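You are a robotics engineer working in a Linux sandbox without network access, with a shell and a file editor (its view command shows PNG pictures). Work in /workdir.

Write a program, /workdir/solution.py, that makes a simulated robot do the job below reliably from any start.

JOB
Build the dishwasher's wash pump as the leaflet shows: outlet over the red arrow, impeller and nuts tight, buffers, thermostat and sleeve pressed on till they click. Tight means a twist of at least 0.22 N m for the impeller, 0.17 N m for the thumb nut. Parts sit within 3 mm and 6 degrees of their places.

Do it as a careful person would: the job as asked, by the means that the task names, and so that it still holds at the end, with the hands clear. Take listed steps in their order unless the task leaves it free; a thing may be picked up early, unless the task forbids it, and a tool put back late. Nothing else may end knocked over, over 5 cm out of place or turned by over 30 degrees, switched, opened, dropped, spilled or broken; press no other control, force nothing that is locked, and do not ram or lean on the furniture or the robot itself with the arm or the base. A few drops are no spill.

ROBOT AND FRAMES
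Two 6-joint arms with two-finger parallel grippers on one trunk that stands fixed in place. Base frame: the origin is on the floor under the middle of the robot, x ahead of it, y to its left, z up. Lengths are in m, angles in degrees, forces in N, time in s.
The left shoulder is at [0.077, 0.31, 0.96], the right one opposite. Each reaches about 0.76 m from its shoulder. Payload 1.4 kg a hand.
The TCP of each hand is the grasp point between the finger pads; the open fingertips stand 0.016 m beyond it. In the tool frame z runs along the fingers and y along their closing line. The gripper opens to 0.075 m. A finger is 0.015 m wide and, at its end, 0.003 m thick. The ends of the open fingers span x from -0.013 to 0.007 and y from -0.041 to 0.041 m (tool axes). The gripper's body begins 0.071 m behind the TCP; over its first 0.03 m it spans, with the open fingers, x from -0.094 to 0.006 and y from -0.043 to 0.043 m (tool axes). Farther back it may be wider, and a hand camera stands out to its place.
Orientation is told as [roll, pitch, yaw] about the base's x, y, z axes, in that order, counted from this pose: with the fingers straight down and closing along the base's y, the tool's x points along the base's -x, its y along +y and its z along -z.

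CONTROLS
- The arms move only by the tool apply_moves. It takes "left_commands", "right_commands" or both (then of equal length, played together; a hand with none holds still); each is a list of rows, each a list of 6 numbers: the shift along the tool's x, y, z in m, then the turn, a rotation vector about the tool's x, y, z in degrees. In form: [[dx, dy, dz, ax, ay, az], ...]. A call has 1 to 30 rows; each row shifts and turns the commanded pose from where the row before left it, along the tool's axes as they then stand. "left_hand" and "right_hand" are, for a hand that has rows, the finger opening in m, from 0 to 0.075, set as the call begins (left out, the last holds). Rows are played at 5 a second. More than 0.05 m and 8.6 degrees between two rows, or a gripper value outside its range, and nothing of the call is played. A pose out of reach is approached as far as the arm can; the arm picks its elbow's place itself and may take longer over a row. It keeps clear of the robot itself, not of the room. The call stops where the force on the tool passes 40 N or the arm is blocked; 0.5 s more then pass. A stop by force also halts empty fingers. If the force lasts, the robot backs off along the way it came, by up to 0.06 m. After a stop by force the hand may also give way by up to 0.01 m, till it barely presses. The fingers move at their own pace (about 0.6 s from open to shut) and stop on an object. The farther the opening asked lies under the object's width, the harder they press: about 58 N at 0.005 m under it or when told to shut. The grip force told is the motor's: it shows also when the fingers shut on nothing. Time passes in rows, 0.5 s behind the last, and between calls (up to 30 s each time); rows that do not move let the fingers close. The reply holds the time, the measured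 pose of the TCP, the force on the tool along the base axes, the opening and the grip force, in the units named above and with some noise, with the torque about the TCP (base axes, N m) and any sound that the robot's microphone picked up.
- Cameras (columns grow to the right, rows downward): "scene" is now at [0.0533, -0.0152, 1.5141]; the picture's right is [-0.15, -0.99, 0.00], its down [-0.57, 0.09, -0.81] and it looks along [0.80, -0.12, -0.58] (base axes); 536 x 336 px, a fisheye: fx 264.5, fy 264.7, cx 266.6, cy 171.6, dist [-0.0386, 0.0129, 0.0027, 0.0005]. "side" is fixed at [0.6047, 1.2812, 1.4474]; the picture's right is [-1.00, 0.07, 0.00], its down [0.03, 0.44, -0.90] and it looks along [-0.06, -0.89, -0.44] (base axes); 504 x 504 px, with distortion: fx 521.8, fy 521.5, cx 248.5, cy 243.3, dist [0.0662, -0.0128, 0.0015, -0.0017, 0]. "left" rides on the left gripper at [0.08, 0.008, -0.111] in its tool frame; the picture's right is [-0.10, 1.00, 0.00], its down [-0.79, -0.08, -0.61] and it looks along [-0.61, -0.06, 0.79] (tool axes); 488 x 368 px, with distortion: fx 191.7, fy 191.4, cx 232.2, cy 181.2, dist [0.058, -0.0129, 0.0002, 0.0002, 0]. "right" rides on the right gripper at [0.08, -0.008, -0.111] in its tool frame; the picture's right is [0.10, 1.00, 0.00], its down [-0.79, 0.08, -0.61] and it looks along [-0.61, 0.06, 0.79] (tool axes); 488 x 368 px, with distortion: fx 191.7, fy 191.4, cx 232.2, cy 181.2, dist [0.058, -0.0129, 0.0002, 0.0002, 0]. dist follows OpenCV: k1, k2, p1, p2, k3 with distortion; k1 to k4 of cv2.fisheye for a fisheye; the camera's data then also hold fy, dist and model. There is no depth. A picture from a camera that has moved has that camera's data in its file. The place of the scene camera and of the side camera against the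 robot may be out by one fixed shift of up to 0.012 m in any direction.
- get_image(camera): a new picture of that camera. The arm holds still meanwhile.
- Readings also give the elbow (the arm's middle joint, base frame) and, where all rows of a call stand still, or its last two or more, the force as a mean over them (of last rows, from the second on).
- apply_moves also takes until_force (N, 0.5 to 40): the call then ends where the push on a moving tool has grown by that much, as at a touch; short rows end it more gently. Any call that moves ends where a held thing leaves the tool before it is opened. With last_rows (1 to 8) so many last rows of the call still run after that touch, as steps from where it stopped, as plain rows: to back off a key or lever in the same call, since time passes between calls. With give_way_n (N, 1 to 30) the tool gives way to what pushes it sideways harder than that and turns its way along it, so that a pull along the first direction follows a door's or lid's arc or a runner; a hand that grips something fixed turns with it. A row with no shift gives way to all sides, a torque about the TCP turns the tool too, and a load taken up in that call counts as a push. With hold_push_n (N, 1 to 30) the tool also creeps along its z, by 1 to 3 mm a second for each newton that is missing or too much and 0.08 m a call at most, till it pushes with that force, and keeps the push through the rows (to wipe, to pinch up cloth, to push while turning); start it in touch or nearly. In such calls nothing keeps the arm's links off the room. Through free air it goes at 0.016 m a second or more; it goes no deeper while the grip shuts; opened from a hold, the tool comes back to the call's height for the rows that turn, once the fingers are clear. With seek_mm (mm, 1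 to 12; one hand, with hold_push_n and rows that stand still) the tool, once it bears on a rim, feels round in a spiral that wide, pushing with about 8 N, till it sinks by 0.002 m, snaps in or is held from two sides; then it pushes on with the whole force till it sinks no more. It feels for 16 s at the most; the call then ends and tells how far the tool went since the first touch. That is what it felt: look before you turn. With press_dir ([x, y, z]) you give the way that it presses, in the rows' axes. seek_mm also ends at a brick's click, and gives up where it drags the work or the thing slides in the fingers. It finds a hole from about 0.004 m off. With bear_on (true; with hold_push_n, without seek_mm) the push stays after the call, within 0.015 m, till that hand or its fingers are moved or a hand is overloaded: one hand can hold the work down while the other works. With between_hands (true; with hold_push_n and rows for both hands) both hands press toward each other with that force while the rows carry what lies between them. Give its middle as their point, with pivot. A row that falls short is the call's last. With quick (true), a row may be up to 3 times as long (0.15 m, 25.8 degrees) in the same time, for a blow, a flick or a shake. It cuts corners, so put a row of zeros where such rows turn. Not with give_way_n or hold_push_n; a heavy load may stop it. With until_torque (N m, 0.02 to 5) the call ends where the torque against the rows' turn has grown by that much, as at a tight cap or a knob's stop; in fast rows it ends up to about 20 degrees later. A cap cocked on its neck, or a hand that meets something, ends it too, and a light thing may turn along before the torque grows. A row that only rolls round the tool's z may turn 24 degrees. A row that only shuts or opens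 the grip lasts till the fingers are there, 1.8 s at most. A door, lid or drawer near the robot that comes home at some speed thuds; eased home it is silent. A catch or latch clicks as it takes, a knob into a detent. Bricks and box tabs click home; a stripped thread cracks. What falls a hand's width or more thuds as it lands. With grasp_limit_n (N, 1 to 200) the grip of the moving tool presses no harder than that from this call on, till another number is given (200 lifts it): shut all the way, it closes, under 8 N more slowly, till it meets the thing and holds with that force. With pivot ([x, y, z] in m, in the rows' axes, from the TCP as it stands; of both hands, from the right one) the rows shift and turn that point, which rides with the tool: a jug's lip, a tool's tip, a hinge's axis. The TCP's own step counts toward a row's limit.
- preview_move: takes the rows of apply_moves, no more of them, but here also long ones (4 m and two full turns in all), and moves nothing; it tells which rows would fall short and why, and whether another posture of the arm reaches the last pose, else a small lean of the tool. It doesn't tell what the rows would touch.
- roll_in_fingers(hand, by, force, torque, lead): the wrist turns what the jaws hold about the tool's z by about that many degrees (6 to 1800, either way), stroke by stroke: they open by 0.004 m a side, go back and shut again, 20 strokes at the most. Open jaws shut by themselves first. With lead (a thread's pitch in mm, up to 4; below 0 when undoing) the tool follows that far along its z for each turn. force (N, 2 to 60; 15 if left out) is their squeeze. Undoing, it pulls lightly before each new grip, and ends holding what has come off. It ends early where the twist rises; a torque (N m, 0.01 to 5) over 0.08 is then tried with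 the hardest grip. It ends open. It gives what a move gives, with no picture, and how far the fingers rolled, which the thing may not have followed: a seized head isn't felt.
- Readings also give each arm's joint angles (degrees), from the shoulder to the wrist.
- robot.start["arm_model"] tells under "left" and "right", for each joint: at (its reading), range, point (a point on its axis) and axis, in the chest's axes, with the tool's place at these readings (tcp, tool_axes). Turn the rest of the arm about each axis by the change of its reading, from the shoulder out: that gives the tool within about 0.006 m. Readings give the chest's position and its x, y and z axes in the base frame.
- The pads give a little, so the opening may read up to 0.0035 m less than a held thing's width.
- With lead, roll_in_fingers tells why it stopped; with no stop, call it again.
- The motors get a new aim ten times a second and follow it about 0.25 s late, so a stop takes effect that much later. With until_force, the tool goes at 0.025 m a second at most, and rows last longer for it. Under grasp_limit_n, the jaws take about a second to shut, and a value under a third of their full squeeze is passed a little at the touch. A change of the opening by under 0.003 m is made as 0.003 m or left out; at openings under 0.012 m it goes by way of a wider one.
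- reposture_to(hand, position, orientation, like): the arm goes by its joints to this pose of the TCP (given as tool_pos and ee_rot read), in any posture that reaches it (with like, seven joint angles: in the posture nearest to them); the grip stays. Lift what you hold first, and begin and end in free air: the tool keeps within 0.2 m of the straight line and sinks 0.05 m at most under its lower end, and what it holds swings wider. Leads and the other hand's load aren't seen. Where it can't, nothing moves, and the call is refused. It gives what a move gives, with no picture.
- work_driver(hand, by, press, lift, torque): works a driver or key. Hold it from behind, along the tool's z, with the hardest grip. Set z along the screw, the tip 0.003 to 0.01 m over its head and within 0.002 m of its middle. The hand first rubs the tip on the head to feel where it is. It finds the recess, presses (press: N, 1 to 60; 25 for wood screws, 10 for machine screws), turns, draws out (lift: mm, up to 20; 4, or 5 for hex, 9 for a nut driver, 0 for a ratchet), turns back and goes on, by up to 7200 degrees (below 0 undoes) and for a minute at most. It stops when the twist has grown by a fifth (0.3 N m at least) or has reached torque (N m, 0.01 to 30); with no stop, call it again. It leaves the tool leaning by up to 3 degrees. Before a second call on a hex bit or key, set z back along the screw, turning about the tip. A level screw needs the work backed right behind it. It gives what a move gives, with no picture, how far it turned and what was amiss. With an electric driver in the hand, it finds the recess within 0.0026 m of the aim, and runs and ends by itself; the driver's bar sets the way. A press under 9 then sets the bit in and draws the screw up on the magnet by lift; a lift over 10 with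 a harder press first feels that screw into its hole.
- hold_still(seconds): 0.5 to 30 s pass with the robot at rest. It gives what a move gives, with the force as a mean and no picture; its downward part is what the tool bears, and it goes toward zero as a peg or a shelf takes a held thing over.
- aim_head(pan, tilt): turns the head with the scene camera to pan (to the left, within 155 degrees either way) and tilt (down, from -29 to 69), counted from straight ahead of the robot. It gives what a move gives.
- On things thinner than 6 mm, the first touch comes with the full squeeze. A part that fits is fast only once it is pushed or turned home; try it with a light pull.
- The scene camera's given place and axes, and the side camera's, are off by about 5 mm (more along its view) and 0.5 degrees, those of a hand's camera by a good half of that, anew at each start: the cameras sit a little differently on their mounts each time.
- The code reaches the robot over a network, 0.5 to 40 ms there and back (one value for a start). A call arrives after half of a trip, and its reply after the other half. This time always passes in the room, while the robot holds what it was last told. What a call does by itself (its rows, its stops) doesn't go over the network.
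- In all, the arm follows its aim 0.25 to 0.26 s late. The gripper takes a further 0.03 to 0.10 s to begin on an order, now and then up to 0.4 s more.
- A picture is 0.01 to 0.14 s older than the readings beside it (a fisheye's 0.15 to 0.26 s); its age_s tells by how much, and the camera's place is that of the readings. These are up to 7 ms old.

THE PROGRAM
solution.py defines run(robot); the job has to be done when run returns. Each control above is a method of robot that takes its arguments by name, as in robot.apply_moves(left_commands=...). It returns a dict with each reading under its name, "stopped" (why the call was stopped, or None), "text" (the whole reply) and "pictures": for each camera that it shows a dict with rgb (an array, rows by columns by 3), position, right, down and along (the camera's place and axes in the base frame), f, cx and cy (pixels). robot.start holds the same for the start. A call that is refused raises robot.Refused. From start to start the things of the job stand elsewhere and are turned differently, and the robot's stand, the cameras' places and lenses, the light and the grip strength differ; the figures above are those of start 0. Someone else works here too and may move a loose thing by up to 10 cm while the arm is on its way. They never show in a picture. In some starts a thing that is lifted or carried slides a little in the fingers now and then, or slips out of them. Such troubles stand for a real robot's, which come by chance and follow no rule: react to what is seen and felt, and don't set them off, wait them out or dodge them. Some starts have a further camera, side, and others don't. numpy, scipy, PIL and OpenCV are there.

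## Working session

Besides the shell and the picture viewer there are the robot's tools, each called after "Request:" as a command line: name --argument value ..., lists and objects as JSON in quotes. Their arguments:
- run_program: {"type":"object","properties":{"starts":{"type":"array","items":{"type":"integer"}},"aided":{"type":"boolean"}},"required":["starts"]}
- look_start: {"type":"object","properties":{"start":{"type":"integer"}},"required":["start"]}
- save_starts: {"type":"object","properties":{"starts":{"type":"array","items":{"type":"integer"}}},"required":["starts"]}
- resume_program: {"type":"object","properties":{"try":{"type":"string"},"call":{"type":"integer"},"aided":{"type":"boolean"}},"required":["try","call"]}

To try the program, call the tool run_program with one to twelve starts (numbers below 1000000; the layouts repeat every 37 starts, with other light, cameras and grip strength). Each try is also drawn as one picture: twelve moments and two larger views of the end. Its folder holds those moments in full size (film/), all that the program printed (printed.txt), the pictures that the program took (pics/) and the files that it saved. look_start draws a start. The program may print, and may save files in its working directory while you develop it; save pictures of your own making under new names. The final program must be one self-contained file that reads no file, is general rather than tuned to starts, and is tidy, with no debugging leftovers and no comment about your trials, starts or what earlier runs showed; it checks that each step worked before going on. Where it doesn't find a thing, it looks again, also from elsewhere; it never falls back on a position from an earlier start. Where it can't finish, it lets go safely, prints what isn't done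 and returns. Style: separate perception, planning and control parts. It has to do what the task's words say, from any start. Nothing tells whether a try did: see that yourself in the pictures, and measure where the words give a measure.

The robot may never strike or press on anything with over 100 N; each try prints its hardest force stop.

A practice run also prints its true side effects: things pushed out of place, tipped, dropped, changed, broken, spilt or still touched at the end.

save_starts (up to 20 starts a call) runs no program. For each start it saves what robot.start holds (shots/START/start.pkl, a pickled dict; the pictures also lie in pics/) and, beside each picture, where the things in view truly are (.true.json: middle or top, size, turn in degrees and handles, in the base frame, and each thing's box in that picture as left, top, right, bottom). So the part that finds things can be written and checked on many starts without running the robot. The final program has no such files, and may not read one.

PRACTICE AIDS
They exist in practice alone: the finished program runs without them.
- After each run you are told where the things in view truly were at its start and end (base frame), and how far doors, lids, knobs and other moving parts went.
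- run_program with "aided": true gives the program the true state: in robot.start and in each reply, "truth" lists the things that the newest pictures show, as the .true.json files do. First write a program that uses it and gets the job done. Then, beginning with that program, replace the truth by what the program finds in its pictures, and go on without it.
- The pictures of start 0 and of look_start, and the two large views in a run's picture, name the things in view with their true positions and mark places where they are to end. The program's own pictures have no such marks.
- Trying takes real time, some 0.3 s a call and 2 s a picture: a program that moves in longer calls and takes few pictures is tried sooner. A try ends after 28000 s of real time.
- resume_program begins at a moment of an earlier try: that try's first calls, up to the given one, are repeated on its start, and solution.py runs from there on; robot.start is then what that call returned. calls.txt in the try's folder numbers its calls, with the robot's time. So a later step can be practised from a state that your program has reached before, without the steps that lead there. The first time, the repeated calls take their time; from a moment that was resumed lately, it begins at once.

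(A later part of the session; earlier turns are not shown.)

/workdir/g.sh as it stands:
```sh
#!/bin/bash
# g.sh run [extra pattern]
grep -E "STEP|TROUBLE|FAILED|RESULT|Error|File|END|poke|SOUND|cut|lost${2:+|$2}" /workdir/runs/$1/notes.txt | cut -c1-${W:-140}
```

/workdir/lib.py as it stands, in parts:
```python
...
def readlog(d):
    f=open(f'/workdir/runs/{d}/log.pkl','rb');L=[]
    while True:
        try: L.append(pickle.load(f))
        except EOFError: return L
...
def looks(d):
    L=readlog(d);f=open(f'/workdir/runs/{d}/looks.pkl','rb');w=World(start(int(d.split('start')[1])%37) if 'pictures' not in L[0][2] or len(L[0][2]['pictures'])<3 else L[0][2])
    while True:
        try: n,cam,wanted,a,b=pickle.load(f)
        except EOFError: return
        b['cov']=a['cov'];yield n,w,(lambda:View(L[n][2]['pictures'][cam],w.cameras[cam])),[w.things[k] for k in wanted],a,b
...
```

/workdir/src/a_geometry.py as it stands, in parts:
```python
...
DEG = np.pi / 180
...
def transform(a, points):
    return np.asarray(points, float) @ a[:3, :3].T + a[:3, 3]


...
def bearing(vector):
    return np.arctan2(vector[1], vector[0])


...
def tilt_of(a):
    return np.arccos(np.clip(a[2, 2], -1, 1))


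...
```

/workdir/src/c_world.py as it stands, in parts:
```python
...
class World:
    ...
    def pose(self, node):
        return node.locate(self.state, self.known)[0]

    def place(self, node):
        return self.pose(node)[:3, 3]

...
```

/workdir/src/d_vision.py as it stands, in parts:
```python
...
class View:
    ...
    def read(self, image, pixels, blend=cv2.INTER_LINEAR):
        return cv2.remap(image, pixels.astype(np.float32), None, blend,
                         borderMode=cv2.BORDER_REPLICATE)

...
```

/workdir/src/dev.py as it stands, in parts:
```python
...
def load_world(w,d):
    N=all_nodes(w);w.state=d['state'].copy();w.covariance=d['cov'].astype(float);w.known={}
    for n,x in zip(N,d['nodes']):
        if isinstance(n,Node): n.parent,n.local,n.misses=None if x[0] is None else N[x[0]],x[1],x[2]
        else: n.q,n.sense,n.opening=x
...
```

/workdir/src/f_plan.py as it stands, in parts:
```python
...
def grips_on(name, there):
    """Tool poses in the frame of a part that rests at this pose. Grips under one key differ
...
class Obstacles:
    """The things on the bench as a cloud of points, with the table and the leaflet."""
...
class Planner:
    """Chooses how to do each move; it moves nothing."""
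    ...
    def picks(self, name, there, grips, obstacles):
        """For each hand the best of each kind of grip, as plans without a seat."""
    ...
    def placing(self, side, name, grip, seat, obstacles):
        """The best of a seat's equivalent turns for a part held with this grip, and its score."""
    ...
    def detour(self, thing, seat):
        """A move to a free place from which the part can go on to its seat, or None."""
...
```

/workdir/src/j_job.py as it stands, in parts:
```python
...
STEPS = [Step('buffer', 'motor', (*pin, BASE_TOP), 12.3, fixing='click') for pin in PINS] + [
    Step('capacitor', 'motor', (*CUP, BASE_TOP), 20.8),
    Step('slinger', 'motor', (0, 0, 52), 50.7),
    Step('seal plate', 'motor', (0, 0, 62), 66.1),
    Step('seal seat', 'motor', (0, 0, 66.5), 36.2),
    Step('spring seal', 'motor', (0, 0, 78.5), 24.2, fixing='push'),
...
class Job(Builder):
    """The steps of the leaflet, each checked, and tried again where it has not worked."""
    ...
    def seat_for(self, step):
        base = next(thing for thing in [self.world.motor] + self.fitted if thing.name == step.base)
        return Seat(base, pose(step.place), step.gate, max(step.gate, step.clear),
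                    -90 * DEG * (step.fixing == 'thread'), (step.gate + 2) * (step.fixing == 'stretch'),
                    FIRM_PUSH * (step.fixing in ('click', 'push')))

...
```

```bash
cd /workdir && cat src/b_models.py | sed -n 140,298p
```

```text
TRAY_OUTLINE = slab_outline(TRAY_HALF, 0, TRAY_RIM, 12)
HOLDER = (-45.5, 31.)  # the thermostat's stand on the right tray
TABLE_FRONT, TABLE_SIDE = -205., 570.
LEAFLET_FOOT, LEAFLET_SIDE, LEAFLET_TOP = 165., 340., 280.

STUDS = [tuple(p[:2]) for p in polar(56., np.array([0, 120, 240]) * DEG)]
PINS = [(-52., -85.7), (-52., 85.7)]
CUP, SOCKET = (40.2, 81.9), (-34., 0.)
ARROW = [(46.5, -56.7, 8.3), (53.3, -91.8, 8.3), (26.5, -68.3, 8.3)]
BASE_HALF, BASE_TOP = (80., 110.), 8.3
OUTLET = pose(Z * 29, rotation(Z * -60.5 * DEG) @ rotation(Y * 90 * DEG))

SHAPES = {
    'left tray': Shape([Tube(0, 20, TRAY_FLOOR, 12, '', 94.5, -72.5)], TRAY_OUTLINE, folds=1),
    'right tray': Shape([Tube(4, 7, TRAY_FLOOR, 14, '', *HOLDER)], TRAY_OUTLINE, folds=1),
    'motor': Shape(
        [Tube(38.2, 45, 48, 62, 'TtS'), Tube(0, 43, 8, 51), Tube(0, 4, 51, 102.7, 'TS'),
         Tube(15.6, 17, BASE_TOP, 29.1, 'TtBS', *CUP)]
        + [Tube(0, 3.9, BASE_TOP, 20.6, 'TBS', *pin) for pin in PINS]
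        + [Tube(0, 9.5, 47.6, 51.7, 'T', *stud) for stud in STUDS]
        + [Tube(0, 2.47, 51.7, 128.1, 'TS', *stud) for stud in STUDS],
        slab_outline(BASE_HALF, 0, BASE_TOP, 4)
        + [Line(ARROW[k - 1], ARROW[k]) for k in range(3)], folds=1),
    'buffer': Shape([Tube(4.2, 11, 0, 1, 'Bb'), Tube(4.2, 11.7, 1, 5.5, 'TBS'), Tube(0, 11, 5.5, 12.7),
                     Tube(0, 11.2, 12.7, 16.5, 'TS'), Tube(0, 10, 16.5, 19.6, 'TS')]),
    'capacitor': Shape([Tube(0, 14, 0, 51.8, 'TBS'), Tube(0, 14, 31.8, 44, 'TB'),
                        Tube(0, 11.9, 51, 51.9, 'T'), Tube(0, 5, 52, 60)]),
    'slinger': Shape([Tube(4.5, 12, 0, 3, 'TBb'), Tube(4.5, 7.5, 3, 9, 'TtS')]),
    'seal plate': Shape(
        [Tube(5.1, 46.1, 0, 4.6, 'TtB'), Tube(37, 40, 4.5, 13.1, 'TtB'), Tube(38, 39, 13.1, 14),
         Tube(11, 14.9, 4.5, 10.2, 'Tt')]
        + [Tube(3.2, 9.55, 0, 4.45, 'TtB', *stud) for stud in STUDS], folds=3),
    'seal seat': Shape([Tube(4.9, 10.5, 0, 8.2, 'TBbS'), Tube(4.9, 10.2, 8.2, 12.2, 'TtS')]),
    'spring seal': Shape([Tube(4.5, 11.5, 10.8, 14.2, 'TtBS'), Tube(4.5, 9.7, 0, 4, 'BbS'),
                          Tube(4.5, 10.2, 4, 10.8), Tube(4.5, 11.2, 5, 9.8)]),
    'impeller': Shape([Tube(4.3, 26, 0, 4.2, 'TB'), Tube(15, 26, 13.9, 17.2, 'TtB'),
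                       Tube(15, 22, 4.2, 13.9)]),
    'gasket': Shape([Tube(40.3, 45.5, 1.8, 2.2, 'Tt'), Tube(41.2, 44.7, 0, 4)]),
    'heater tube': Shape([Tube(32, 36, 0, 27.8, 'TtBS')]),
    'guide ring': Shape([Tube(28, 30.9, 0, 5.4, 'B'), Tube(28, 36, 5.4, 8.4, 'TB'),
                         Tube(28, 31.05, 8.4, 20.2, 'Tt')]),
    'housing': Shape(
        [Tube(0, 45.7, 0, 43.3, 'BS'), Tube(0, 46.05, 43.3, 47, 'T'), Tube(12.05, 14.5, 47, 74, 'TtBS'),
         Tube(4.95, 6.9, 47, 61.1, 'tBS', *SOCKET)]
        + [Tube(3.4, 9.4, 40, 47.7, 'TtB', *stud) for stud in STUDS],
        folds=1, limbs=[(OUTLET, Shape([Tube(0, 13.1, 46, 76.8, 'TS')]))]),
    'nut': Shape([Tube(3.1, 12, 5, 14, 'TtBS'), Tube(3.1, 6.9, 0, 5, 'BbS')]),
    'sleeve': Shape([Tube(15.7, 23, 0, 3.5, 'TBb'), Tube(15.7, 18.9, 3.5, 39.6, 'TtS')]),
    'thermostat': Shape([Tube(0, 3.95, 0, 9, 'BS'), Tube(0, 7, 9, 25.6, 'TBS'), Tube(0, 4.5, 25.6, 27)]),
    'clamp ring': Shape([Tube(20, 22, 0, 11.9, 'TtBS')]),
}

# A ring of points on a part with its colour, and by how much (log) its brightness may vary.
Patch = namedtuple('Patch', 'radius height colour gloss', defaults=(.3,))
WHITE, GREY, BLACK, STEEL = (215, 203, 188), (112, 106, 106), (28, 26, 23), (138, 127, 113)
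BRASS, CREAM, BLUE, NAVY = (150, 105, 36), (225, 205, 148), (45, 90, 155), (55, 76, 120)
PAINT = {
    'buffer': [Patch(5, 19.5, GREY)],
    'capacitor': [Patch(12.8, 52, WHITE), Patch(9, 52, (60, 55, 55), .45)],
    'slinger': [Patch(9.3, 3, BLACK, .4)],
    'seal plate': [Patch(25, 4.5, WHITE)],
    'seal seat': [Patch(7.2, 12, (238, 228, 218), .2)],
    'spring seal': [Patch(8, 14, STEEL, .35)],
    'impeller': [Patch(20, 17, CREAM)],
    'gasket': [Patch(43, 3, (165, 85, 55), .4)],
    'heater tube': [Patch(34, 28, (190, 182, 172), .35)],
    'guide ring': [Patch(29.5, 20, NAVY, .35)],
    'housing': [Patch(22, 47, (66, 62, 60))],
    'nut': [Patch(8, 14, BRASS, .5)],
    'sleeve': [Patch(15.8, 24, BLACK, .4)],
    'thermostat': [Patch(2.5, 17, (160, 52, 46), .4), Patch(.8, 4, (160, 120, 50), .6)],
    'clamp ring': [Patch(21, 12, (130, 128, 118), .5)],
}
# The tilts (degrees) at which a part that has fallen may come to rest, with the colours that show then.
TIPPED = {
    'buffer': {90: [Patch(11.3, 10, GREY, .4)], 180: [Patch(7.5, 0, GREY, .4)]},
    'capacitor': {90: [Patch(14, 18, WHITE), Patch(14, 38, BLUE, .4)]},
    'slinger': {180: [Patch(8.3, 0, BLACK, .4)]},
    'seal seat': {90: [Patch(10.5, 4, BLUE, .4), Patch(10.2, 10.3, WHITE)], 180: [Patch(7.7, 0, BLUE, .4)]},
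    'spring seal': {90: [Patch(11.3, 10, (80, 72, 65), .8), Patch(9.7, 2, (45, 40, 37), .7)], 180: [Patch(7, 0, BLACK, .5)]},
    'impeller': {90: [Patch(26, 2, CREAM, .5), Patch(26, 15.5, CREAM, .5)], 180: [Patch(18, 0, CREAM)]},
    'nut': {90: [Patch(12, 9.5, BRASS, .5)], 180: [Patch(9.5, 5, BRASS, .5)]},
    'sleeve': {96: [Patch(18.9, 20, BLACK, .4)], 180: [Patch(19.3, 0, BLACK, .4)]},
}
DULL = {'slinger': .25, 'sleeve': .25, 'housing': .5}  # how well edges show inside a dark part's outline
ROUNDED = {'buffer': 1.22}  # how much less sharply a part's edges are defined
PARTS = list(PAINT) + ['buffer', 'nut', 'nut']
GASKET_RAILS = 8.

TRUNK = np.array([(-10, 0, z, 125) for z in range(700, 1200, 60)], float)  # balls
DECK = box((-155, 155), (-430, 430), (795, 862))  # the robot's shelf under its shoulders
FULL_OPENING = 75.
# Cuts through a finger: z, far x, near x, thickness.
FINGER_CUTS = [(16.5, -7, 6, 1.8), (6, -13, 7, 3.3), (-9, -22, 7, 4.8), (-27, -40, 7, 11),
               (-48, -93, 7, 22), (-71, -93, 7, 22)]
FINGER = [Hull([(x, y, z) for z, far, near, thick in FINGER_CUTS[a:b]
                for x in (far, near) for y in (0, thick)]) for a, b in ((0, 3), (2, 4), (3, 6))]
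PALM = [box((-94, 8), (-50, 50), (-86, -63)),
        Hull([p + (-44, 0, 0) for z in (-86, -200) for p in polar(33, np.arange(8) * 45 * DEG, z)])]
CAMERA_MOUNT = [box((-14, 76), (-16, 16), (-130, -113)), box((72, 110), (-22, 22), (-135, -100))]
# The outline of the open fingers as the left hand's own camera sees it.
FINGER_OUTLINES = [
    [(0.4, 37.89, 16.8), (-6.6, 37.99, 16.3), (-12.6, 37.42, 6.3), (-21.6, 37.2, -8.7), (-39.6, 38.69, -26.7)],
    [(6.9, 39.36, 15.3), (6.9, 43.45, -8.2), (6.9, 46.84, -19.2), (6.9, 54.09, -36.0)],
    [(3.4, -37.99, 16.8), (-6.6, -38.04, 16.3), (-12.6, -37.35, 6.3), (-21.6, -36.83, -8.7), (-39.6, -38.47, -26.7)],
    [(6.9, -39.28, 15.3), (6.9, -43.36, -8.2), (6.9, -46.87, -19.2), (6.9, -54.09, -36.0)],
    [(5.4, 6.6, -63.2), (5.4, 21.6, -63.2)],
    [(6.4, -2.4, -74.1), (6.4, -15.4, -74.1)]]


def rest_tilts(name):
    return np.array([90] if name == 'thermostat' else [0, *TIPPED.get(name, ())]) * DEG


def rest_tilt(name, tilt):
    """The tilt at which a part comes to rest if it is let go at this one."""
    return min(rest_tilts(name), key=lambda rest: abs(rest - tilt))


def paint_of(name, there):
    """The patches that show on a part in this pose."""
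    return TIPPED.get(name, {}).get(round(rest_tilt(name, tilt_of(there)) / DEG), PAINT.get(name, ()))


def grounded(name, there):
    """The pose raised or lowered so that the part's lowest point is at z = 0."""
    return raised(there, -transform(there, SHAPES[name].cloud)[:, 2].min())


def resting_ways(name, fallen=False):
    """Groups of poses in which a part may rest over a spot; those of a group differ by a turn."""

    def tipped(tilt):
        rest = turned(Y * tilt * DEG)
        rest = grounded(name, rest @ pose(-Z * paint_of(name, rest)[0].height))
        return [turned(Z * a * DEG) @ rest for a in range(0, 360 if is_lying(rest) else 1, 20)]

    if name == 'thermostat':
        return [tipped(90), [pose(Z)]]
    if name == 'gasket':
        return [[pose(Z * GASKET_RAILS)], [pose()]]
    folds = SHAPES[name].folds
    upright = [turned(Z * a * DEG) for a in range(0, 360 // folds if folds else 1, 12)]
    return [upright] + [tipped(tilt) for tilt in TIPPED.get(name, ()) if fallen]


def finger_outline(side):
    mirror = np.array([1, SIGN[side], 1])
    return Shape([], [Line(mirror * a, mirror * b) for outline in FINGER_OUTLINES
                      for a, b in zip(outline, outline[1:])])


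def gripper_pieces(opening, with_camera=True):
    """The gripper's hulls, each with the pose that takes tool coordinates into its own."""
    fingers = [(hull, pose(-Y * opening / 2, np.diag([1, s, 1])))
               for s in (1, -1) for hull in FINGER]
    return fingers + [(hull, pose()) for hull in PALM + CAMERA_MOUNT * with_camera]
```

View /workdir/runs/017_start53/film.png

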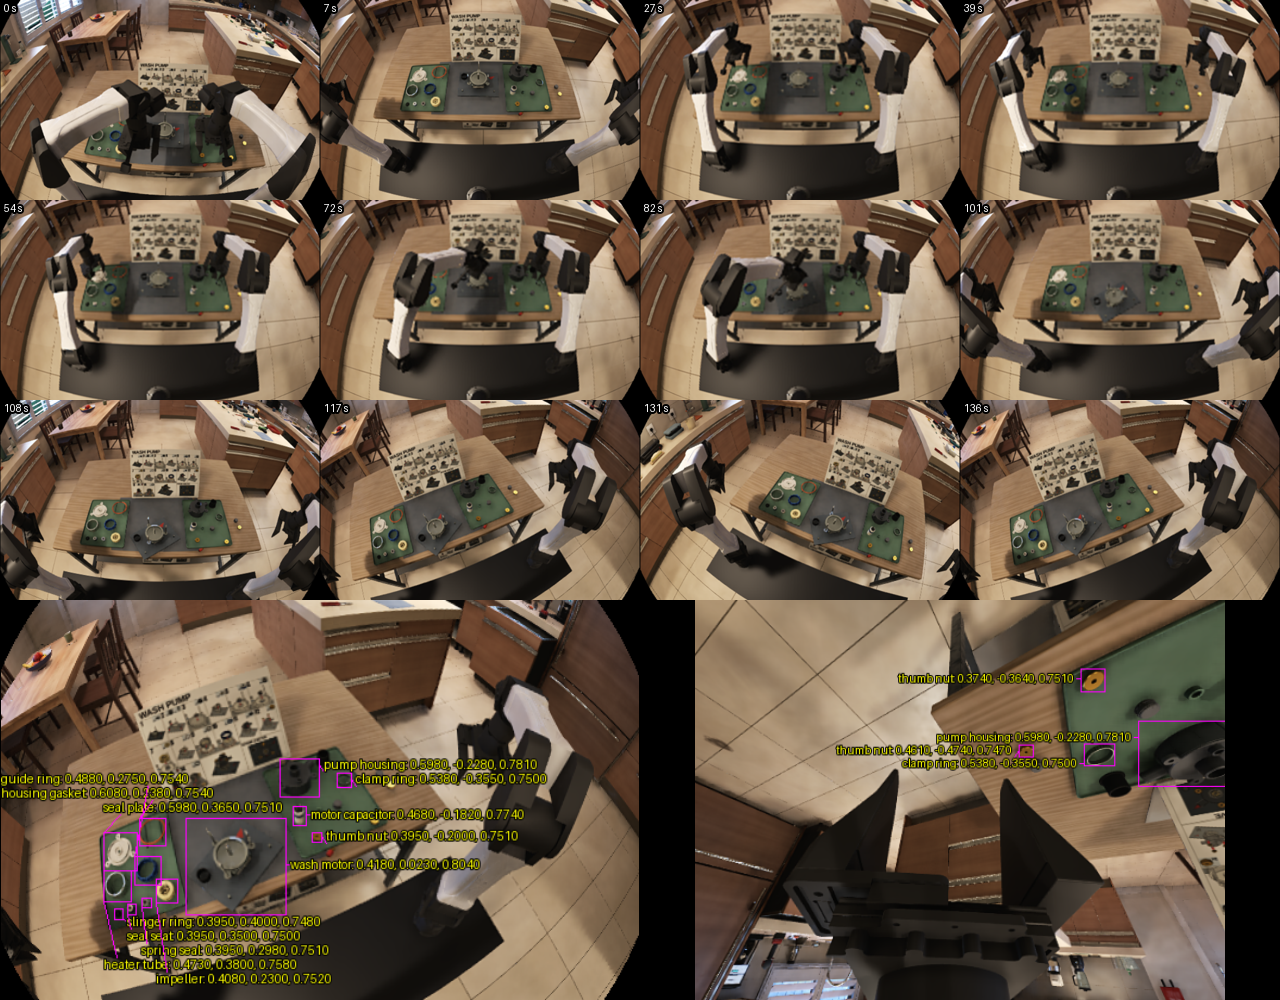

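```bash
cd /workdir && export OMP_NUM_THREADS=1 OPENBLAS_NUM_THREADS=1; cat runs/017_start53/printed.txt | head; cat > an7.py <<'E'
from lib import *
import re
for d in sorted(glob.glob('runs/01[4-7]_*')):
    d=d[5:]
    try: N=open(f'runs/{d}/notes.txt').read()
    except: continue
    dr=[(int(m[0]),m[1]) for m in re.findall(r'^\s*(\d+)\s+\S+ dragged (.*)$',N,re.M)]
    if not dr: print(d,'no drag');continue
    out=[];first=None
    try:
      for k,w,v,wanted,a,b in looks(d):
        if k>dr[-1][0]+45: break
        load_world(w,b)
        if w.motor.parent is w.bench:
            p=w.pose(w.motor);x=(round(p[0,3]),round(p[1,3]),round(bearing(p[:,0])/DEG))
            if first is None: first=x
            last=x
    except Exception as e: print(d,e);continue
    print(d,first,'->',last,dr)
E
python an7.py
```

```text
014_start15 (576, -77, 0) -> (466, -41, -10) [(37, '125.17 124.41 15.00')]
014_start2 (473, -24, 0) -> (403, -2, 0) [(31, '84.65 83.92 13.24')]
014_start3 (564, 64, 0) -> (461, 31, 9) [(34, '119.24 122.72 15.02')]
014_start7 (513, 118, 0) -> (406, 76, 8) [(38, '120.71 120.48 17.24')]
014_start9 (571, 71, 0) -> (467, 34, 9) [(43, '118.00 118.19 14.67')]
015_start15 (576, -77, 0) -> (468, -39, -9) [(36, '123.99 124.05 15.44')]
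015_start2 (473, -25, 0) -> (403, -4, -1) [(30, '83.59 84.10 13.10')]
015_start22 (528, 108, -2) -> (414, 65, 5) [(66, '37.42 37.45 14.80')]
015_start7 (511, 118, 0) -> (401, 76, 5) [(41, '120.87 119.86 16.61')]
015_start9 (572, 72, 0) -> (459, 35, 11) [(36, '121.79 121.60 13.59')]
016_start0 no drag
016_start11 no drag
016_start12 no drag
016_start15 no drag
016_start2 no drag
016_start20 no drag
016_start29 no drag
016_start3 no drag
016_start35 no drag
016_start4 no drag
016_start7 no drag
016_start9 no drag
017_start38 (418, -77, 0) -> (389, -30, 3) [(37, '56.66 52.28 9.37')]
017_start43 (472, -85, 0) -> (398, -34, 1) [(29, '87.24 85.49 12.29')]
017_start44 (507, 124, 0) -> (409, 79, 10) [(38, '117.48 121.13 16.73')]
017_start46 (566, 70, 0) -> (464, 26, 8) [(54, '119.33 122.08 14.86')]
017_start47 (459, -29, 0) -> (398, 9, 0) [(38, '90.56 89.11 13.59')]
017_start51 (464, -56, -1) -> (401, -5, 2) [(51, '86.49 89.60 12.26')]
017_start53 (519, 2, -2) -> (418, 21, 1) [(59, '117.35 119.58 14.94')]
017_start57 (568, 51, -2) -> (475, 35, 7) [(43, '119.44 123.03 14.81')]
017_start59 (533, 111, -1) -> (420, 77, 5) [(41, '121.48 120.98 15.81')]
017_start60 (516, 48, -3) -> (421, 28, 3) [(39, '118.40 117.17 15.61')]
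017_start68 (468, -31, 0) -> (401, 0, -4) [(82, '90.26 92.06 12.72')]
017_start70 (571, 123, 0) -> (456, 78, 0) [(36, '122.54 122.83 13.79')]
```

```bash
cd /workdir && export OMP_NUM_THREADS=1 OPENBLAS_NUM_THREADS=1; cat > an8.py <<'E'
from lib import *
for d,a,b in (('017_start53',44,61),('017_start60',25,41),('017_start46',40,56)):
    L=readlog(d);print(d)
    for n in range(a,b):
        name,kw,r=L[n]
        if name!='apply_moves': continue
        s='left' if 'left_commands' in kw else 'right'
        print(n,s,np.array(r[s+'_tool_pos'])*1000,r[s+'_ee_rot'],r.get(s+'_mean force'),r[s+'_torque'],r[s+'_grip_width'])
E
python an8.py; grep -n "motor" runs/017_start68/notes.txt | cut -c1-150 | head -40; W=150 ./g.sh 017_start68 | head -70
```

```text
017_start53
44 left [517.5  -1.2 820.6] [2.5, -29.3, -46.0] [0.88, 0.63, 1.81] [-0.27, 0.7, -0.08] 0.0077
45 left [513.5  -3.  822.6] [2.0, -30.8, -45.1] [16.89, -1.36, -6.75] [-0.45, 0.7, -0.07] 0.0077
46 left [509.6  -1.4 822.6] [1.8, -31.1, -44.3] [16.11, -0.56, -7.73] [-0.61, 0.4, 0.05] 0.0077
47 left [504.9   1.  822.8] [1.8, -30.7, -43.4] [16.4, 0.19, -7.81] [-0.72, 0.41, 0.1] 0.0077
48 left [500.2   3.2 822.9] [1.8, -30.4, -43.2] [14.25, 2.45, -7.83] [-0.76, 0.5, 0.21] 0.0077
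49 left [494.7   3.9 822.8] [2.1, -30.0, -42.9] [13.82, 3.23, -7.52] [-0.78, 0.33, 0.22] 0.0077
50 left [486.    4.7 823.8] [2.1, -29.3, -43.2] [16.99, 2.03, -7.87] [-0.72, 0.43, 0.24] 0.008
51 left [476.1   6.  823.6] [2.2, -28.7, -43.2] [17.34, 2.24, -7.55] [-0.72, 0.43, 0.16] 0.008
52 left [464.4   7.9 823.3] [2.1, -28.5, -43.0] [15.41, 3.16, -7.16] [-0.71, 0.42, 0.17] 0.008
53 left [452.1  10.4 823.4] [2.2, -28.0, -43.1] [15.77, 3.9, -6.98] [-0.61, 0.66, 0.06] 0.008
54 left [440.4  12.9 823.4] [2.6, -27.6, -42.7] [15.78, 3.93, -6.25] [-0.67, 0.61, 0.12] 0.008
55 left [428.2  15.8 823.2] [3.0, -27.4, -42.9] [14.33, 5.0, -5.59] [-0.81, 0.56, 0.14] 0.008
56 left [417.9  18.  823.1] [3.4, -27.2, -43.2] [14.64, 5.51, -4.62] [-0.86, 0.52, 0.11] 0.0083
57 left [409.5  17.9 824.9] [4.1, -27.7, -43.0] [14.62, 5.15, -4.57] [-0.72, 0.58, 0.13] 0.008
58 left [405.8  16.8 826.6] [4.8, -28.3, -43.1] [15.18, 5.17, -4.54] [-0.75, 0.43, 0.18] 0.0077
59 left [401.   16.8 826.5] [4.5, -28.3, -43.2] [14.69, 5.57, -4.48] [-0.59, 0.48, 0.23] 0.0077
60 left [406.9  20.9 821.7] [4.8, -27.8, -42.9] [-1.97, 10.8, 4.62] [-1.11, 0.5, 0.2] 0.0085
017_start60
25 left [516.8  49.3 824.3] [-2.3, -26.7, -27.4] [16.86, 1.05, -6.99] [-0.3, 0.22, -0.06] 0.0076
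26 left [516.4  48.8 824.5] [-2.2, -26.8, -27.1] [15.27, 2.73, -8.08] [-0.49, 0.08, -0.06] 0.0076
27 left [514.1  48.1 824.7] [-2.2, -26.5, -26.9] [12.77, 4.21, -8.01] [-0.49, -0.06, 0.03] 0.0076
28 left [507.3  46.5 824.8] [-2.4, -25.9, -26.9] [17.03, 2.05, -8.27] [-0.33, -0.04, 0.04] 0.0076
29 left [500.3  45.  825. ] [-2.4, -25.7, -26.8] [14.58, 4.57, -7.96] [-0.48, -0.02, 0.08] 0.0076
30 left [488.3  41.9 824.9] [-2.4, -25.1, -26.9] [16.75, 2.14, -8.6] [-0.36, -0.13, 0.09] 0.0076
31 left [479.9  40.7 824.6] [-2.5, -25.6, -26.8] [17.04, 2.26, -8.91] [-0.32, -0.01, 0.05] 0.0076
32 left [470.3  39.1 824.9] [-2.5, -25.5, -26.5] [16.39, 2.92, -8.54] [-0.37, 0.0, 0.1] 0.0076
33 left [461.9  37.  824.8] [-2.7, -25.7, -26.3] [15.16, 3.49, -7.5] [-0.37, -0.04, 0.08] 0.0078
34 left [450.4  34.6 825.3] [-2.9, -25.2, -26.3] [16.82, 2.34, -8.17] [-0.24, -0.01, 0.11] 0.0078
35 left [439.7  32.4 825.2] [-2.9, -25.2, -26.2] [15.3, 3.09, -7.47] [-0.34, 0.03, 0.1] 0.0078
36 left [431.   30.9 825.1] [-2.9, -25.3, -26.1] [15.99, 3.12, -7.48] [-0.31, 0.04, 0.17] 0.0078
37 left [421.6  28.8 825.4] [-2.7, -25.2, -26.2] [16.88, 2.56, -7.5] [-0.28, 0.04, 0.14] 0.0078
38 left [411.4  26.6 825.3] [-2.7, -25.2, -26.2] [16.36, 2.78, -7.53] [-0.38, 0.03, 0.17] 0.0078
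39 left [404.5  25.  825.5] [-3.0, -25.0, -26.3] [15.31, 2.14, -7.26] [-0.25, 0.09, 0.1] 0.0078
40 left [408.9  28.8 823.6] [-2.4, -25.2, -26.4] [-4.42, 3.53, 2.18] [-0.18, -0.18, 0.06] 0.0078
017_start46
40 left [563.3  61.8 826.7] [1.0, -32.6, -30.0] [16.47, 1.23, -6.58] [-0.42, 0.35, -0.1] 0.0077
41 left [562.2  61.3 827.2] [1.2, -33.0, -29.6] [14.87, 3.73, -7.95] [-0.64, 0.34, -0.08] 0.0077
42 left [558.6  61.1 827.1] [1.0, -32.7, -28.7] [16.31, 3.22, -8.62] [-0.69, 0.1, 0.05] 0.0077
43 left [554.6  59.8 827.4] [1.0, -32.4, -28.9] [15.15, 4.53, -8.4] [-0.67, 0.14, 0.08] 0.008
44 left [546.5  57.2 827.8] [1.1, -31.8, -28.8] [15.62, 4.31, -8.65] [-0.66, 0.06, 0.11] 0.008
45 left [539.4  54.9 828. ] [1.2, -31.8, -28.5] [15.75, 4.5, -8.67] [-0.63, 0.12, 0.09] 0.008
46 left [529.5  51.7 828.1] [1.1, -31.7, -28.7] [15.94, 4.19, -8.49] [-0.69, 0.1, 0.13] 0.008
47 left [518.8  48.  828.3] [1.2, -31.7, -28.8] [16.81, 4.44, -8.57] [-0.69, 0.09, 0.14] 0.008
48 left [510.2  45.1 828.4] [1.2, -31.8, -28.8] [15.94, 3.93, -8.84] [-0.72, 0.13, 0.14] 0.008
49 left [500.2  41.5 828.5] [1.1, -31.6, -28.6] [15.7, 4.44, -8.26] [-0.72, 0.15, 0.11] 0.008
50 left [490.8  38.6 828.5] [0.8, -31.6, -28.4] [15.42, 4.69, -7.45] [-0.66, 0.17, 0.16] 0.0077
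51 left [480.9  35.3 828.7] [0.9, -31.6, -28.3] [15.24, 5.36, -7.85] [-0.73, 0.17, 0.15] 0.0077
52 left [472.7  32.2 828.8] [0.9, -31.7, -28.3] [15.19, 5.0, -7.66] [-0.74, 0.24, 0.12] 0.0077
53 left [463.3  29.2 829. ] [0.8, -31.7, -28.3] [15.58, 4.64, -7.74] [-0.55, 0.26, 0.15] 0.0077
54 left [452.8  25.6 829.2] [1.1, -31.6, -28.4] [15.13, 4.43, -7.88] [-0.6, 0.22, 0.19] 0.0077
55 left [455.5  30.9 826.7] [1.2, -31.4, -28.4] [-1.36, 2.26, 2.75] [-0.32, -0.01, 0.13] 0.0077
1:   6    7.5 motor 0.64
62:  60   99.7 look right {motor:0.59}
63:  62  100.9 look right {motor:0.60}
71:  70  108.4 at grip motor [-2.   -0.43 -2.03] [ 0.77 -0.13  3.84]
72:  71  109.5 gripped motor 7.50 54.90
74:  86  127.6 look right {motor:0.69}
75:  86  127.6 motor now [400.52   1.54 740.  ]
77:  86  127.6 plan buffer right 15.08 motor lean 42.00
90:  99  146.0 look left {buffer:0.50 motor:-1.00}
91: 100  146.0 look right {buffer:0.50 motor:0.52}
134: 127  167.5 plan buffer right 17.58 motor lean 15.00
144: 141  192.9 look left {buffer:0.24 motor:0.58}
145: 142  192.9 look right {buffer:0.30 motor:0.57}
185: 169  214.5 plan capacitor right 18.27 motor lean 22.00
196: 181  234.4 look left {capacitor:0.54 motor:0.60}
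197: 182  234.4 look right {capacitor:0.24 motor:0.60}
235: 205  255.9 plan slinger left 18.94 motor lean 15.00
247: 219  274.1 look left {slinger:0.44 motor:0.67}
248: 220  274.1 look right {slinger:0.47 motor:0.63}
306: 256  308.1 plan seal plate left 18.69 motor lean 15.00
315: 267  324.8 look left {seal plate:0.50 motor:0.65}
316: 268  324.8 look right {seal plate:0.44 motor:0.61}
375: 302  352.2 plan seal seat left 16.97 motor lean 15.00
383: 313  366.1 look left {seal seat:0.25 motor:0.51}
385: 314  366.1 look right {seal seat:0.56 motor:-1.00}
433: 343  388.4 plan spring seal left 18.89 motor lean 15.00
443: 358  416.4 look left {spring seal:0.44 motor:-1.00}
457: 373  434.2 plan spring seal left 18.95 motor lean 15.00
470: 389  452.7 look left {spring seal:0.53 motor:0.58}
471: 390  452.7 look right {spring seal:0.38 motor:-1.00}
524: 431  495.4 plan impeller left 19.95 motor lean 15.00
534: 444  514.7 look left {impeller:0.48 motor:-1.00}
535: 445  514.7 look right {impeller:0.40 motor:-1.00}
617: 526  625.3 look left {gasket:0.46 motor:0.58}
619: 527  625.3 look right {gasket:0.43 motor:-1.00}
771: 658  758.4 look left {heater tube:0.56 motor:0.59}
772: 659  758.4 look right {heater tube:0.51 motor:-1.00}
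834: 703  798.9 look left {guide ring:0.64 motor:0.59}
835: 704  798.9 look right {guide ring:0.27 motor:-1.00}
877: 730  818.1 plan housing right 18.27 motor lean 15.00
  86  127.6 STEP 0 buffer 216.19 29.40
 118  162.0 SOUND heard snap
 127  167.5 RESULT buffer merit 0.56 [-1.07 -0.35  1.64] [-1.86 -0.68 -0.01] z 9.94 
 127  167.5 STEP 1 buffer 291.26 34.36
 160  208.7 SOUND heard snap
 169  214.5 RESULT buffer merit 0.55 [-0.02  0.39  0.75] [0.85 0.4  0.  ] z 9.05 
 169  214.5 STEP 2 capacitor 375.76 40.05
 205  255.9 RESULT capacitor merit 0.65 [-1.1  -0.77  1.46] [ 0.32 -0.21 -0.  ] z 9.76 
 205  255.9 STEP 3 slinger 450.21 45.05
 256  308.1 RESULT slinger merit 0.60 [0.11 0.2  0.07] [-0.04  0.93 -0.  ] z 52.07 
 256  308.1 STEP 4 seal plate 567.43 51.45
 260  315.1 lost gasket 0.23
 302  352.2 RESULT seal plate merit 0.69 [-0.14 -0.78  0.61] [ 0.16 -0.2   0.02] z 62.61 
 302  352.2 STEP 5 seal seat 675.22 58.57
 343  388.4 RESULT seal seat merit 0.43 [0.2  0.32 0.8 ] [-0.78  0.26  0.  ] z 67.30 
 343  388.4 STEP 6 spring seal 759.51 64.49
 358  416.4 TROUBLE the spring seal has shifted in the fingers
 431  495.4 RESULT spring seal merit 0.70 [ 0.76 -0.85 -0.2 ] [-2.54 -2.83  0.05] z 78.31 
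 431  495.4 STEP 7 impeller 980.54 77.05
 491  581.3 RESULT impeller merit 0.70 [ 0.16 -0.15  0.5 ] [ 0.12 -0.15 -0.  ] z 93.00 
 491  581.3 STEP 8 gasket 1232.53 86.29
 504  596.5 TROUBLE the fingers did not close on the gasket
 551  642.7 RESULT gasket merit 0.56 [-1.02 -1.61  5.8 ] [-2.    0.8   0.01] z 72.93 
 551  642.7 poke gasket left lean 15.63
 581  670.1 RESULT gasket merit 0.51 [-0.55 -0.96  4.73] [ 0.21  0.98 -0.01] z 71.86 
 581  670.1 poke gasket right lean 14.44
 608  701.1 RESULT gasket merit 0.68 [-1.59 -1.51  3.71] [-1.68  0.07  0.02] z 70.86 
 608  701.1 poke gasket left lean 15.68
 638  736.6 RESULT gasket merit 0.54 [-1.16 -0.13  1.89] [1.53 1.18 0.  ] z 69.04 
 638  736.6 STEP 9 heater tube 1552.52 110.70
 685  778.4 RESULT heater tube merit 0.59 [ 0.53 -0.31  0.29] [-0.77 -0.09  0.  ] z 67.44 
 685  778.4 STEP 10 guide ring 1637.23 117.93
 730  818.1 RESULT guide ring merit 0.75 [ 0.19 -0.79 -0.1 ] [ 0.57  0.13 -0.  ] z 89.54 
 730  818.1 STEP 11 housing 1731.11 125.24
 775  869.7 RESULT housing merit 0.52 [-0.18 -0.4   1.23] [ 0.29 -0.27  0.09] z 71.73 
 775  869.7 STEP 12 nut 1842.90 132.13
 882 1041.0 RESULT nut merit 0.60 [-0.63  0.13 -0.68] [ 1.09 -4.24  0.04] z 117.32 
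 882 1041.0 STEP 13 nut 2648.53 144.28
 885 1047.1 cut None [('right hand out of reach, approached as far as the arm can', "row 3 (row 3: the arm would meet the robot's body; short by 0.006
 886 1047.8 TROUBLE a move fell short
 895 1060.5 lost nut 0.25
 934 1095.4 cut None [('right hand out of reach, approached as far as the arm can', 'row 7 (row 7: the arm would meet the other arm; short by 0.001 m 
 935 1096.2 TROUBLE a move fell short
 938 1099.1 cut None [('right hand out of reach, approached as far as the arm can', 'row 2 (row 2: the arm would meet the other arm; short by 0.006 m 
 939 1099.8 TROUBLE a move fell short
 940 1100.6 cut None [('right hand out of reach, approached as far as the arm can', 'row 1 (row 1: the arm would meet the other arm; short by 0.008 m 
 941 1101.3 TROUBLE a move fell short
 942 1102.0 cut None [('right hand out of reach, approached as far as the arm can', 'row 1 (row 1: the arm would meet the other arm; short by 0.008 m 
 943 1102.7 TROUBLE a move fell short
 944 1103.5 cut None [('right hand out of reach, approached as far as the arm can', 'row 1 (row 1: the arm would meet the other arm; short by 0.008 m 
 945 1104.2 TROUBLE a move fell short
 946 1104.9 cut None [('right hand out of reach, approached as far as the arm can', 'row 1 (row 1: the arm would meet the other arm; short by 0.009 m 
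 947 1105.6 TROUBLE a move fell short
 948 1106.3 cut None [('right hand out of reach, approached as far as the arm can', 'row 1 (row 1: the arm would meet the other arm; short by 0.007 m 
 949 1107.1 TROUBLE a move fell short
 950 1107.8 cut None [('right hand out of reach, approached as far as the arm can', 'row 1 (row 1: the arm would meet the other arm; short by 0.008 m 
 951 1108.5 TROUBLE a move fell short
 952 1109.2 cut None [('right hand out of reach, approached as far as the arm can', 'row 1 (row 1: the arm would meet the other arm; short by 0.008 m 
 953 1110.0 TROUBLE a move fell short
 954 1110.7 cut None [('right hand out of reach, approached as far as the arm can', 'row 1 (row 1: the arm would meet the other arm; short by 0.007 m 
 955 1111.4 TROUBLE a move fell short
 956 1112.1 cut None [('right hand out of reach, approached as far as the arm can', 'row 1 (row 1: the arm would meet the other arm; short by 0.007 m 
 957 1112.8 TROUBLE a move fell short
 957 1112.8 FAILED 13 a move fell short
 958 1113.6 cut None [('right hand out of reach, approached as far as the arm can', 'row 1 (row 1: the arm would meet the other arm; short by 0.008 m 
 960 1115.0 cut None [('right hand out of reach, approached as far as the arm can', 'row 1 (row 1: the arm would meet the other arm; short by 0.008 m 
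 962 1116.5 cut None [('right hand out of reach, approached as far as the arm can', 'row 1 (row 1: the arm would meet the other arm; short by 0.007 m 
 965 1121.6 cut None [('right hand out of reach, approached as far as the arm can', 'row 4 (row 4: joint 4 at its end (1 is at the shoulder); short by
 966 1122.4 STEP 14 nut 2835.14 151.68
 985 1147.8 TROUBLE the nut has shifted in the fingers
```

```bash
cd /workdir && W=170 ./g.sh 017_start57 'plan' | uniq -f 2 | head -90
```

```text
  47   70.6 STEP 0 buffer 145.64 20.31
  47   70.6 plan buffer right 15.09 motor lean 36.00
  85  106.9 SOUND heard snap
  94  112.6 RESULT buffer merit 0.58 [-0.15  0.6   0.6 ] [-0.65  0.12  0.  ] z 8.90 
  94  112.6 STEP 1 buffer 219.88 25.55
  94  112.6 TROUBLE no hand can bring the buffer to its place
 138  175.9 FAILED 1 no hand can bring the buffer to its place
 142  181.1 STEP 2 capacitor 318.63 54.62
 142  181.1 plan capacitor left 13.04 motor lean 42.00
 144  188.3 lost buffer 0.17
 182  225.2 RESULT capacitor merit 0.44 [-0.25 -0.19  1.21] [ 0.38 -0.62 -0.  ] z 9.51 
 182  225.2 STEP 3 slinger 397.63 60.55
 182  225.2 plan slinger left 18.06 motor lean 15.00
 239  279.2 RESULT slinger merit 0.61 [-0.53  0.16  0.26] [0.84 0.69 0.  ] z 52.26 
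 239  279.2 STEP 4 seal plate 504.46 66.73
 239  279.2 plan seal plate left 12.91 motor lean 29.00
 290  329.1 RESULT seal plate merit 0.69 [ 0.23 -0.74  0.7 ] [ 0.07 -0.21  0.14] z 62.70 
 290  329.1 STEP 5 seal seat 609.39 73.21
 290  329.1 plan seal seat left 15.93 motor lean 15.00
 331  368.6 RESULT seal seat merit 0.57 [-0.17  1.27  0.88] [-5.77 -1.26  0.14] z 67.37 
 331  368.6 STEP 6 spring seal 689.84 78.90
 331  368.6 plan spring seal left 18.19 motor lean 15.00
 382  418.6 RESULT spring seal merit 0.66 [-0.63  0.16  1.3 ] [-1.62 -2.98 -0.01] z 79.80 
 382  418.6 STEP 7 impeller 822.91 85.77
 382  418.6 plan impeller left 18.93 motor lean 15.00
 447  512.2 RESULT impeller merit 0.64 [-0.21  0.09  1.13] [ 0.24 -0.28 -0.  ] z 93.63 
 447  512.2 STEP 8 gasket 1098.16 94.13
 447  512.2 plan gasket left 11.59 seal plate lean 29.00
 483  546.2 RESULT gasket merit 0.68 [-0.4   1.45 -1.89] [ 3.81 -0.56  0.05] z 65.32 
 483  546.2 poke gasket left lean 18.99
 510  575.6 RESULT gasket merit 0.29 [-0.83  1.02 -2.43] [ 3.67 -1.69  0.06] z 64.76 
 510  575.6 poke gasket left lean 19.71
 535  599.0 RESULT gasket merit 0.34 [-1.09  1.06 -2.38] [ 2.97 -0.57  0.03] z 64.80 
 535  599.0 poke gasket left lean 19.68
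 565  627.6 RESULT gasket merit 0.32 [-1.13  1.07 -2.54] [ 3.   -1.03  0.04] z 64.64 
 565  627.6 poke gasket left lean 19.87
 594  654.9 RESULT gasket merit 0.33 [-0.97  1.04 -2.45] [ 3.14 -0.66  0.04] z 64.73 
 594  654.9 poke gasket left lean 19.56
 623  682.5 RESULT gasket merit 0.36 [-1.18  1.07 -2.54] [ 2.9  -0.79  0.03] z 64.63 
 623  682.5 poke gasket left lean 19.82
 649  708.6 RESULT gasket merit 0.31 [-1.22  1.15 -2.45] [ 2.81 -1.88  0.04] z 64.72 
 649  708.6 poke gasket left lean 20.46
 679  737.6 RESULT gasket merit 0.35 [-1.03  1.02 -2.83] [ 2.84 -1.38  0.04] z 64.34 
 679  737.6 poke gasket left lean 20.16
 709  767.4 RESULT gasket merit 0.33 [-1.08  1.02 -2.79] [ 2.78 -1.61  0.04] z 64.38 
 709  767.4 poke gasket left lean 20.32
 736  793.4 RESULT gasket merit 0.32 [-1.06  1.02 -2.62] [ 2.94 -1.51  0.04] z 64.55 
 736  793.4 poke gasket left lean 20.13
 764  820.4 RESULT gasket merit 0.35 [-1.04  1.07 -2.75] [ 2.85 -1.43  0.04] z 64.42 
 764  820.4 poke gasket left lean 20.17
 794  849.3 RESULT gasket merit 0.68 [-1.03  1.07 -2.35] [ 3.05 -0.05  0.02] z 64.82 
 794  849.3 FAILED 8 the gasket does not get home
 799  857.6 STEP 9 heater tube 2100.61 142.57
 799  857.6 plan heater tube left 17.50 seal plate lean 15.00
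 854  908.1 RESULT heater tube merit 0.68 [-0.77 -0.3   0.42] [-0.38 -0.77  0.  ] z 67.61 
 854  908.1 STEP 10 guide ring 2244.64 150.05
 854  908.1 plan guide ring left 14.78 heater tube lean 15.00
 899  948.6 RESULT guide ring merit 0.60 [ 0.09 -0.35 -0.43] [-0.13 -0.65  0.  ] z 89.18 
 899  948.6 STEP 11 housing 2333.35 156.03
 899  948.6 plan housing right 12.61 motor lean 36.00
 952 1010.7 RESULT housing merit 0.42 [ 0.1  -0.22  7.62] [-0.54  0.94  0.16] z 78.13 
 985 1055.0 RESULT housing merit 0.48 [0.71 0.18 7.  ] [-0.62  0.7   0.47] z 77.51 
1020 1094.9 RESULT housing merit 0.48 [ 0.56 -0.02  6.78] [-0.77  0.82  0.32] z 77.29 
1056 1135.4 RESULT housing merit 0.48 [ 0.6  -0.    6.81] [-0.72  1.03  0.24] z 77.32 
1093 1175.8 RESULT housing merit 0.50 [0.81 0.13 6.55] [-0.97  0.62  0.13] z 77.06 
1129 1215.9 RESULT housing merit 0.48 [0.58 0.15 6.69] [-0.76  0.47  0.5 ] z 77.19 
1170 1261.5 RESULT housing merit 0.53 [ 0.34 -0.62  5.88] [-1.09  0.46  1.01] z 76.39 
1208 1304.4 RESULT housing merit 0.51 [ 0.25 -0.4   1.28] [-0.21  0.21 -0.26] z 71.78 
1208 1304.4 STEP 12 nut 4023.87 181.03
1208 1304.4 plan nut left 5.77 motor lean 42.00
1313 1474.8 cut stopped in row 4 (left hand): the held thing left the tool; the commanded pose is now the measured one []
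1315 1476.7 TROUBLE stopped in row 4 (left hand): the held thing left the tool; the commanded pose is now the measured one
1341 1506.6 RESULT nut merit 0.66 [-0.29  0.11  1.23] [1.4  0.96 0.01] z 119.23 
1341 1506.6 STEP 13 nut 4921.38 189.60
1341 1506.6 plan nut left 13.80 motor lean 29.00
1445 1673.5 cut stopped in row 6 (left hand): the held thing left the tool; the commanded pose is now the measured one []
1447 1675.3 TROUBLE stopped in row 6 (left hand): the held thing left the tool; the commanded pose is now the measured one
1488 1730.1 RESULT nut merit 0.57 [-0.07  0.06  1.27] [ 1.6 -0.5  0. ] z 119.27 
1488 1730.1 STEP 14 nut 6199.74 202.41
1488 1730.1 plan nut right 15.87 motor lean 15.00
1577 1868.2 RESULT nut merit 0.68 [-0.07 -0.25  1.19] [ 3.93  1.33 -0.04] z 119.19 
1577 1868.2 STEP 15 nut 7157.82 211.43
1596 1891.8 RESULT nut merit 0.60 [-0.05 -0.11  1.18] [1.63 0.73 0.01] z 119.18 
1596 1891.8 STEP 16 nut 7236.51 213.91
1618 1914.6 RESULT nut merit 0.59 [-0.1   0.24  1.48] [ 1.1  -0.43  0.  ] z 119.48 
1618 1914.6 STEP 17 thermostat 7359.01 217.77
1618 1914.6 TROUBLE no hand can bring the thermostat to its place
1662 1974.5 FAILED 17 no hand can bring the thermostat to its place
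1666 1979.6 STEP 18 sleeve 7453.11 244.93
1666 1979.6 plan sleeve right 10.92 housing lean 42.00
```

View /workdir/runs/017_start57/film.png

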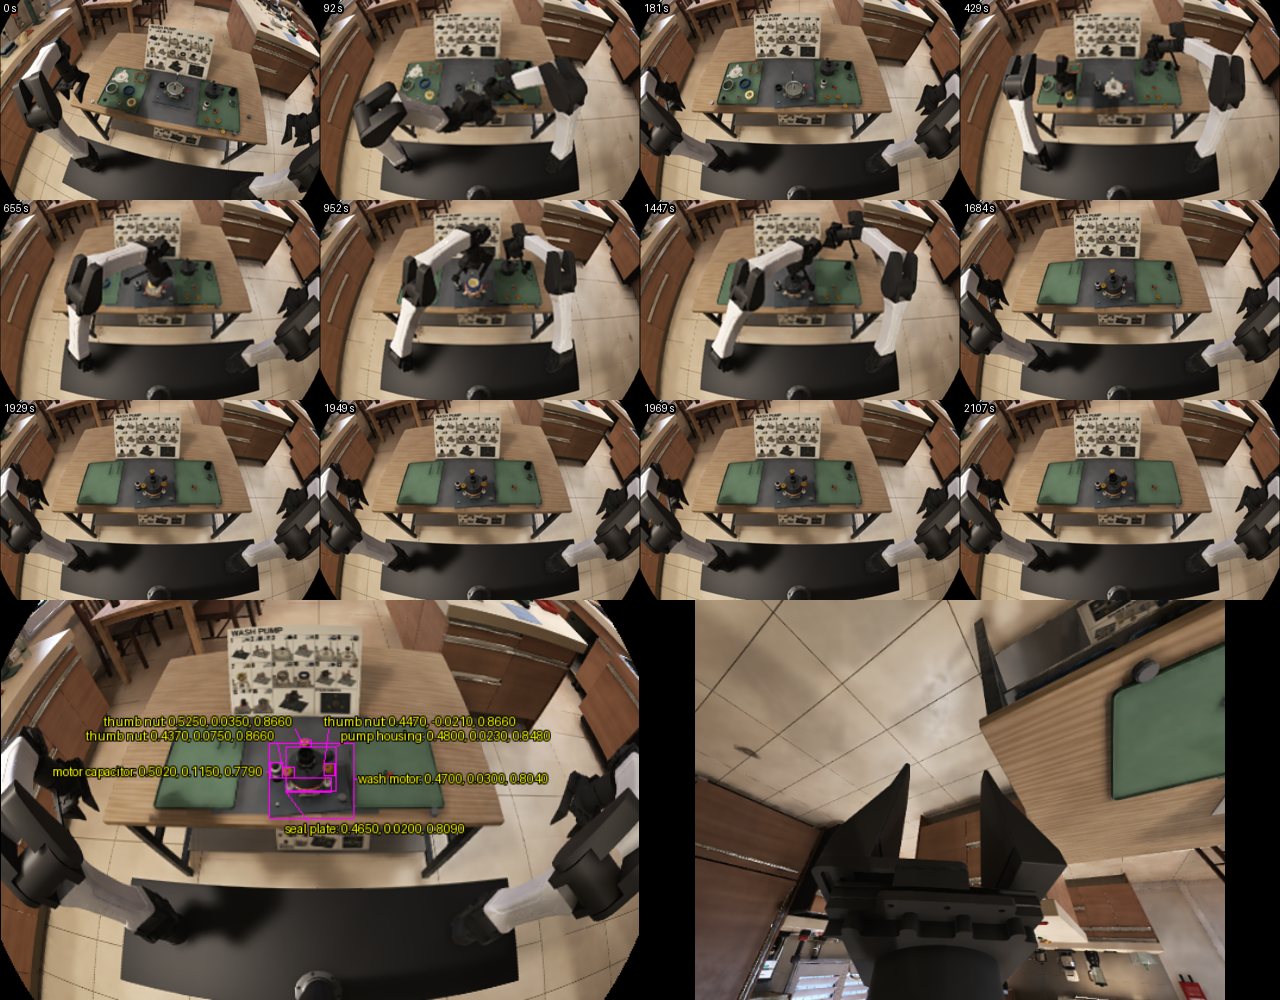

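```bash
cd /workdir && export OMP_NUM_THREADS=1 OPENBLAS_NUM_THREADS=1; cat >> lib.py <<'E'

def world_at(d,n):
    last=None
    for k,w,v,wanted,a,b in looks(d):
        if k>n: break
        last=b
    load_world(w,last);return w
def seat_of(w,k):
    step=STEPS[k];base=w.motor if step.base=='motor' else next(t for t in w.parts if t.name==step.base)
    j=Job.__new__(Job);j.world=w;j.fitted=[base];return j.seat_for(step)
E
cat > an9.py <<'E'
from lib import *
for n,k in ((94,1),(1618,17)):
    w=world_at('017_start57',n);P=Planner(w);seat=seat_of(w,k)
    print('bench',w.place(w.bench),bearing(w.pose(w.bench)[:,0])/DEG,'motor',w.place(w.motor),'seat',transform(w.pose(seat.base),seat.local[:3,3]))
    for t in w.parts:
        if t.name==STEPS[k].part and t.parent is w.bench:
            print(t.name,w.place(t),t.local[:3,3],tilt_of(t.local)/DEG,bearing(w.pose(t)[:,2])/DEG,t.fallen)
            ob=Obstacles(w,[t]);picks=P.picks(t.name,w.pose(t),grips_on(t.name,w.pose(t)),ob)
            for p in picks: print('  pick',p.side,round(p.score,1),round(tilt_of(-p.grip)/DEG),round(tilt_of(-w.pose(t)@p.grip)/DEG),P.placing(p.side,t.name,p.grip,seat,ob)[0])
            t0=time.time();print('detour',P.detour(t,seat),time.time()-t0)
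E
python an9.py
```

```text
bench [572.6   77.96 740.  ] 1.1189335425784794 motor [474.75  37.56 740.01] seat [412.76 116.34 748.32]
buffer [722.66 -88.64 747.99] [ 146.78 -169.5     7.99] 18.56209947089907 -71.387379287867 False
detour None 2.060352325439453
bench [570.97  93.16 740.  ] 2.4095268745905316 motor [473.83  50.24 740.21] seat [440.37  45.2  864.09]
thermostat [ 506.16 -167.39  750.84] [ -75.7  -257.59   10.84] 90.52644415422705 -39.36759739777637 False
detour None 3.9263417720794678
```

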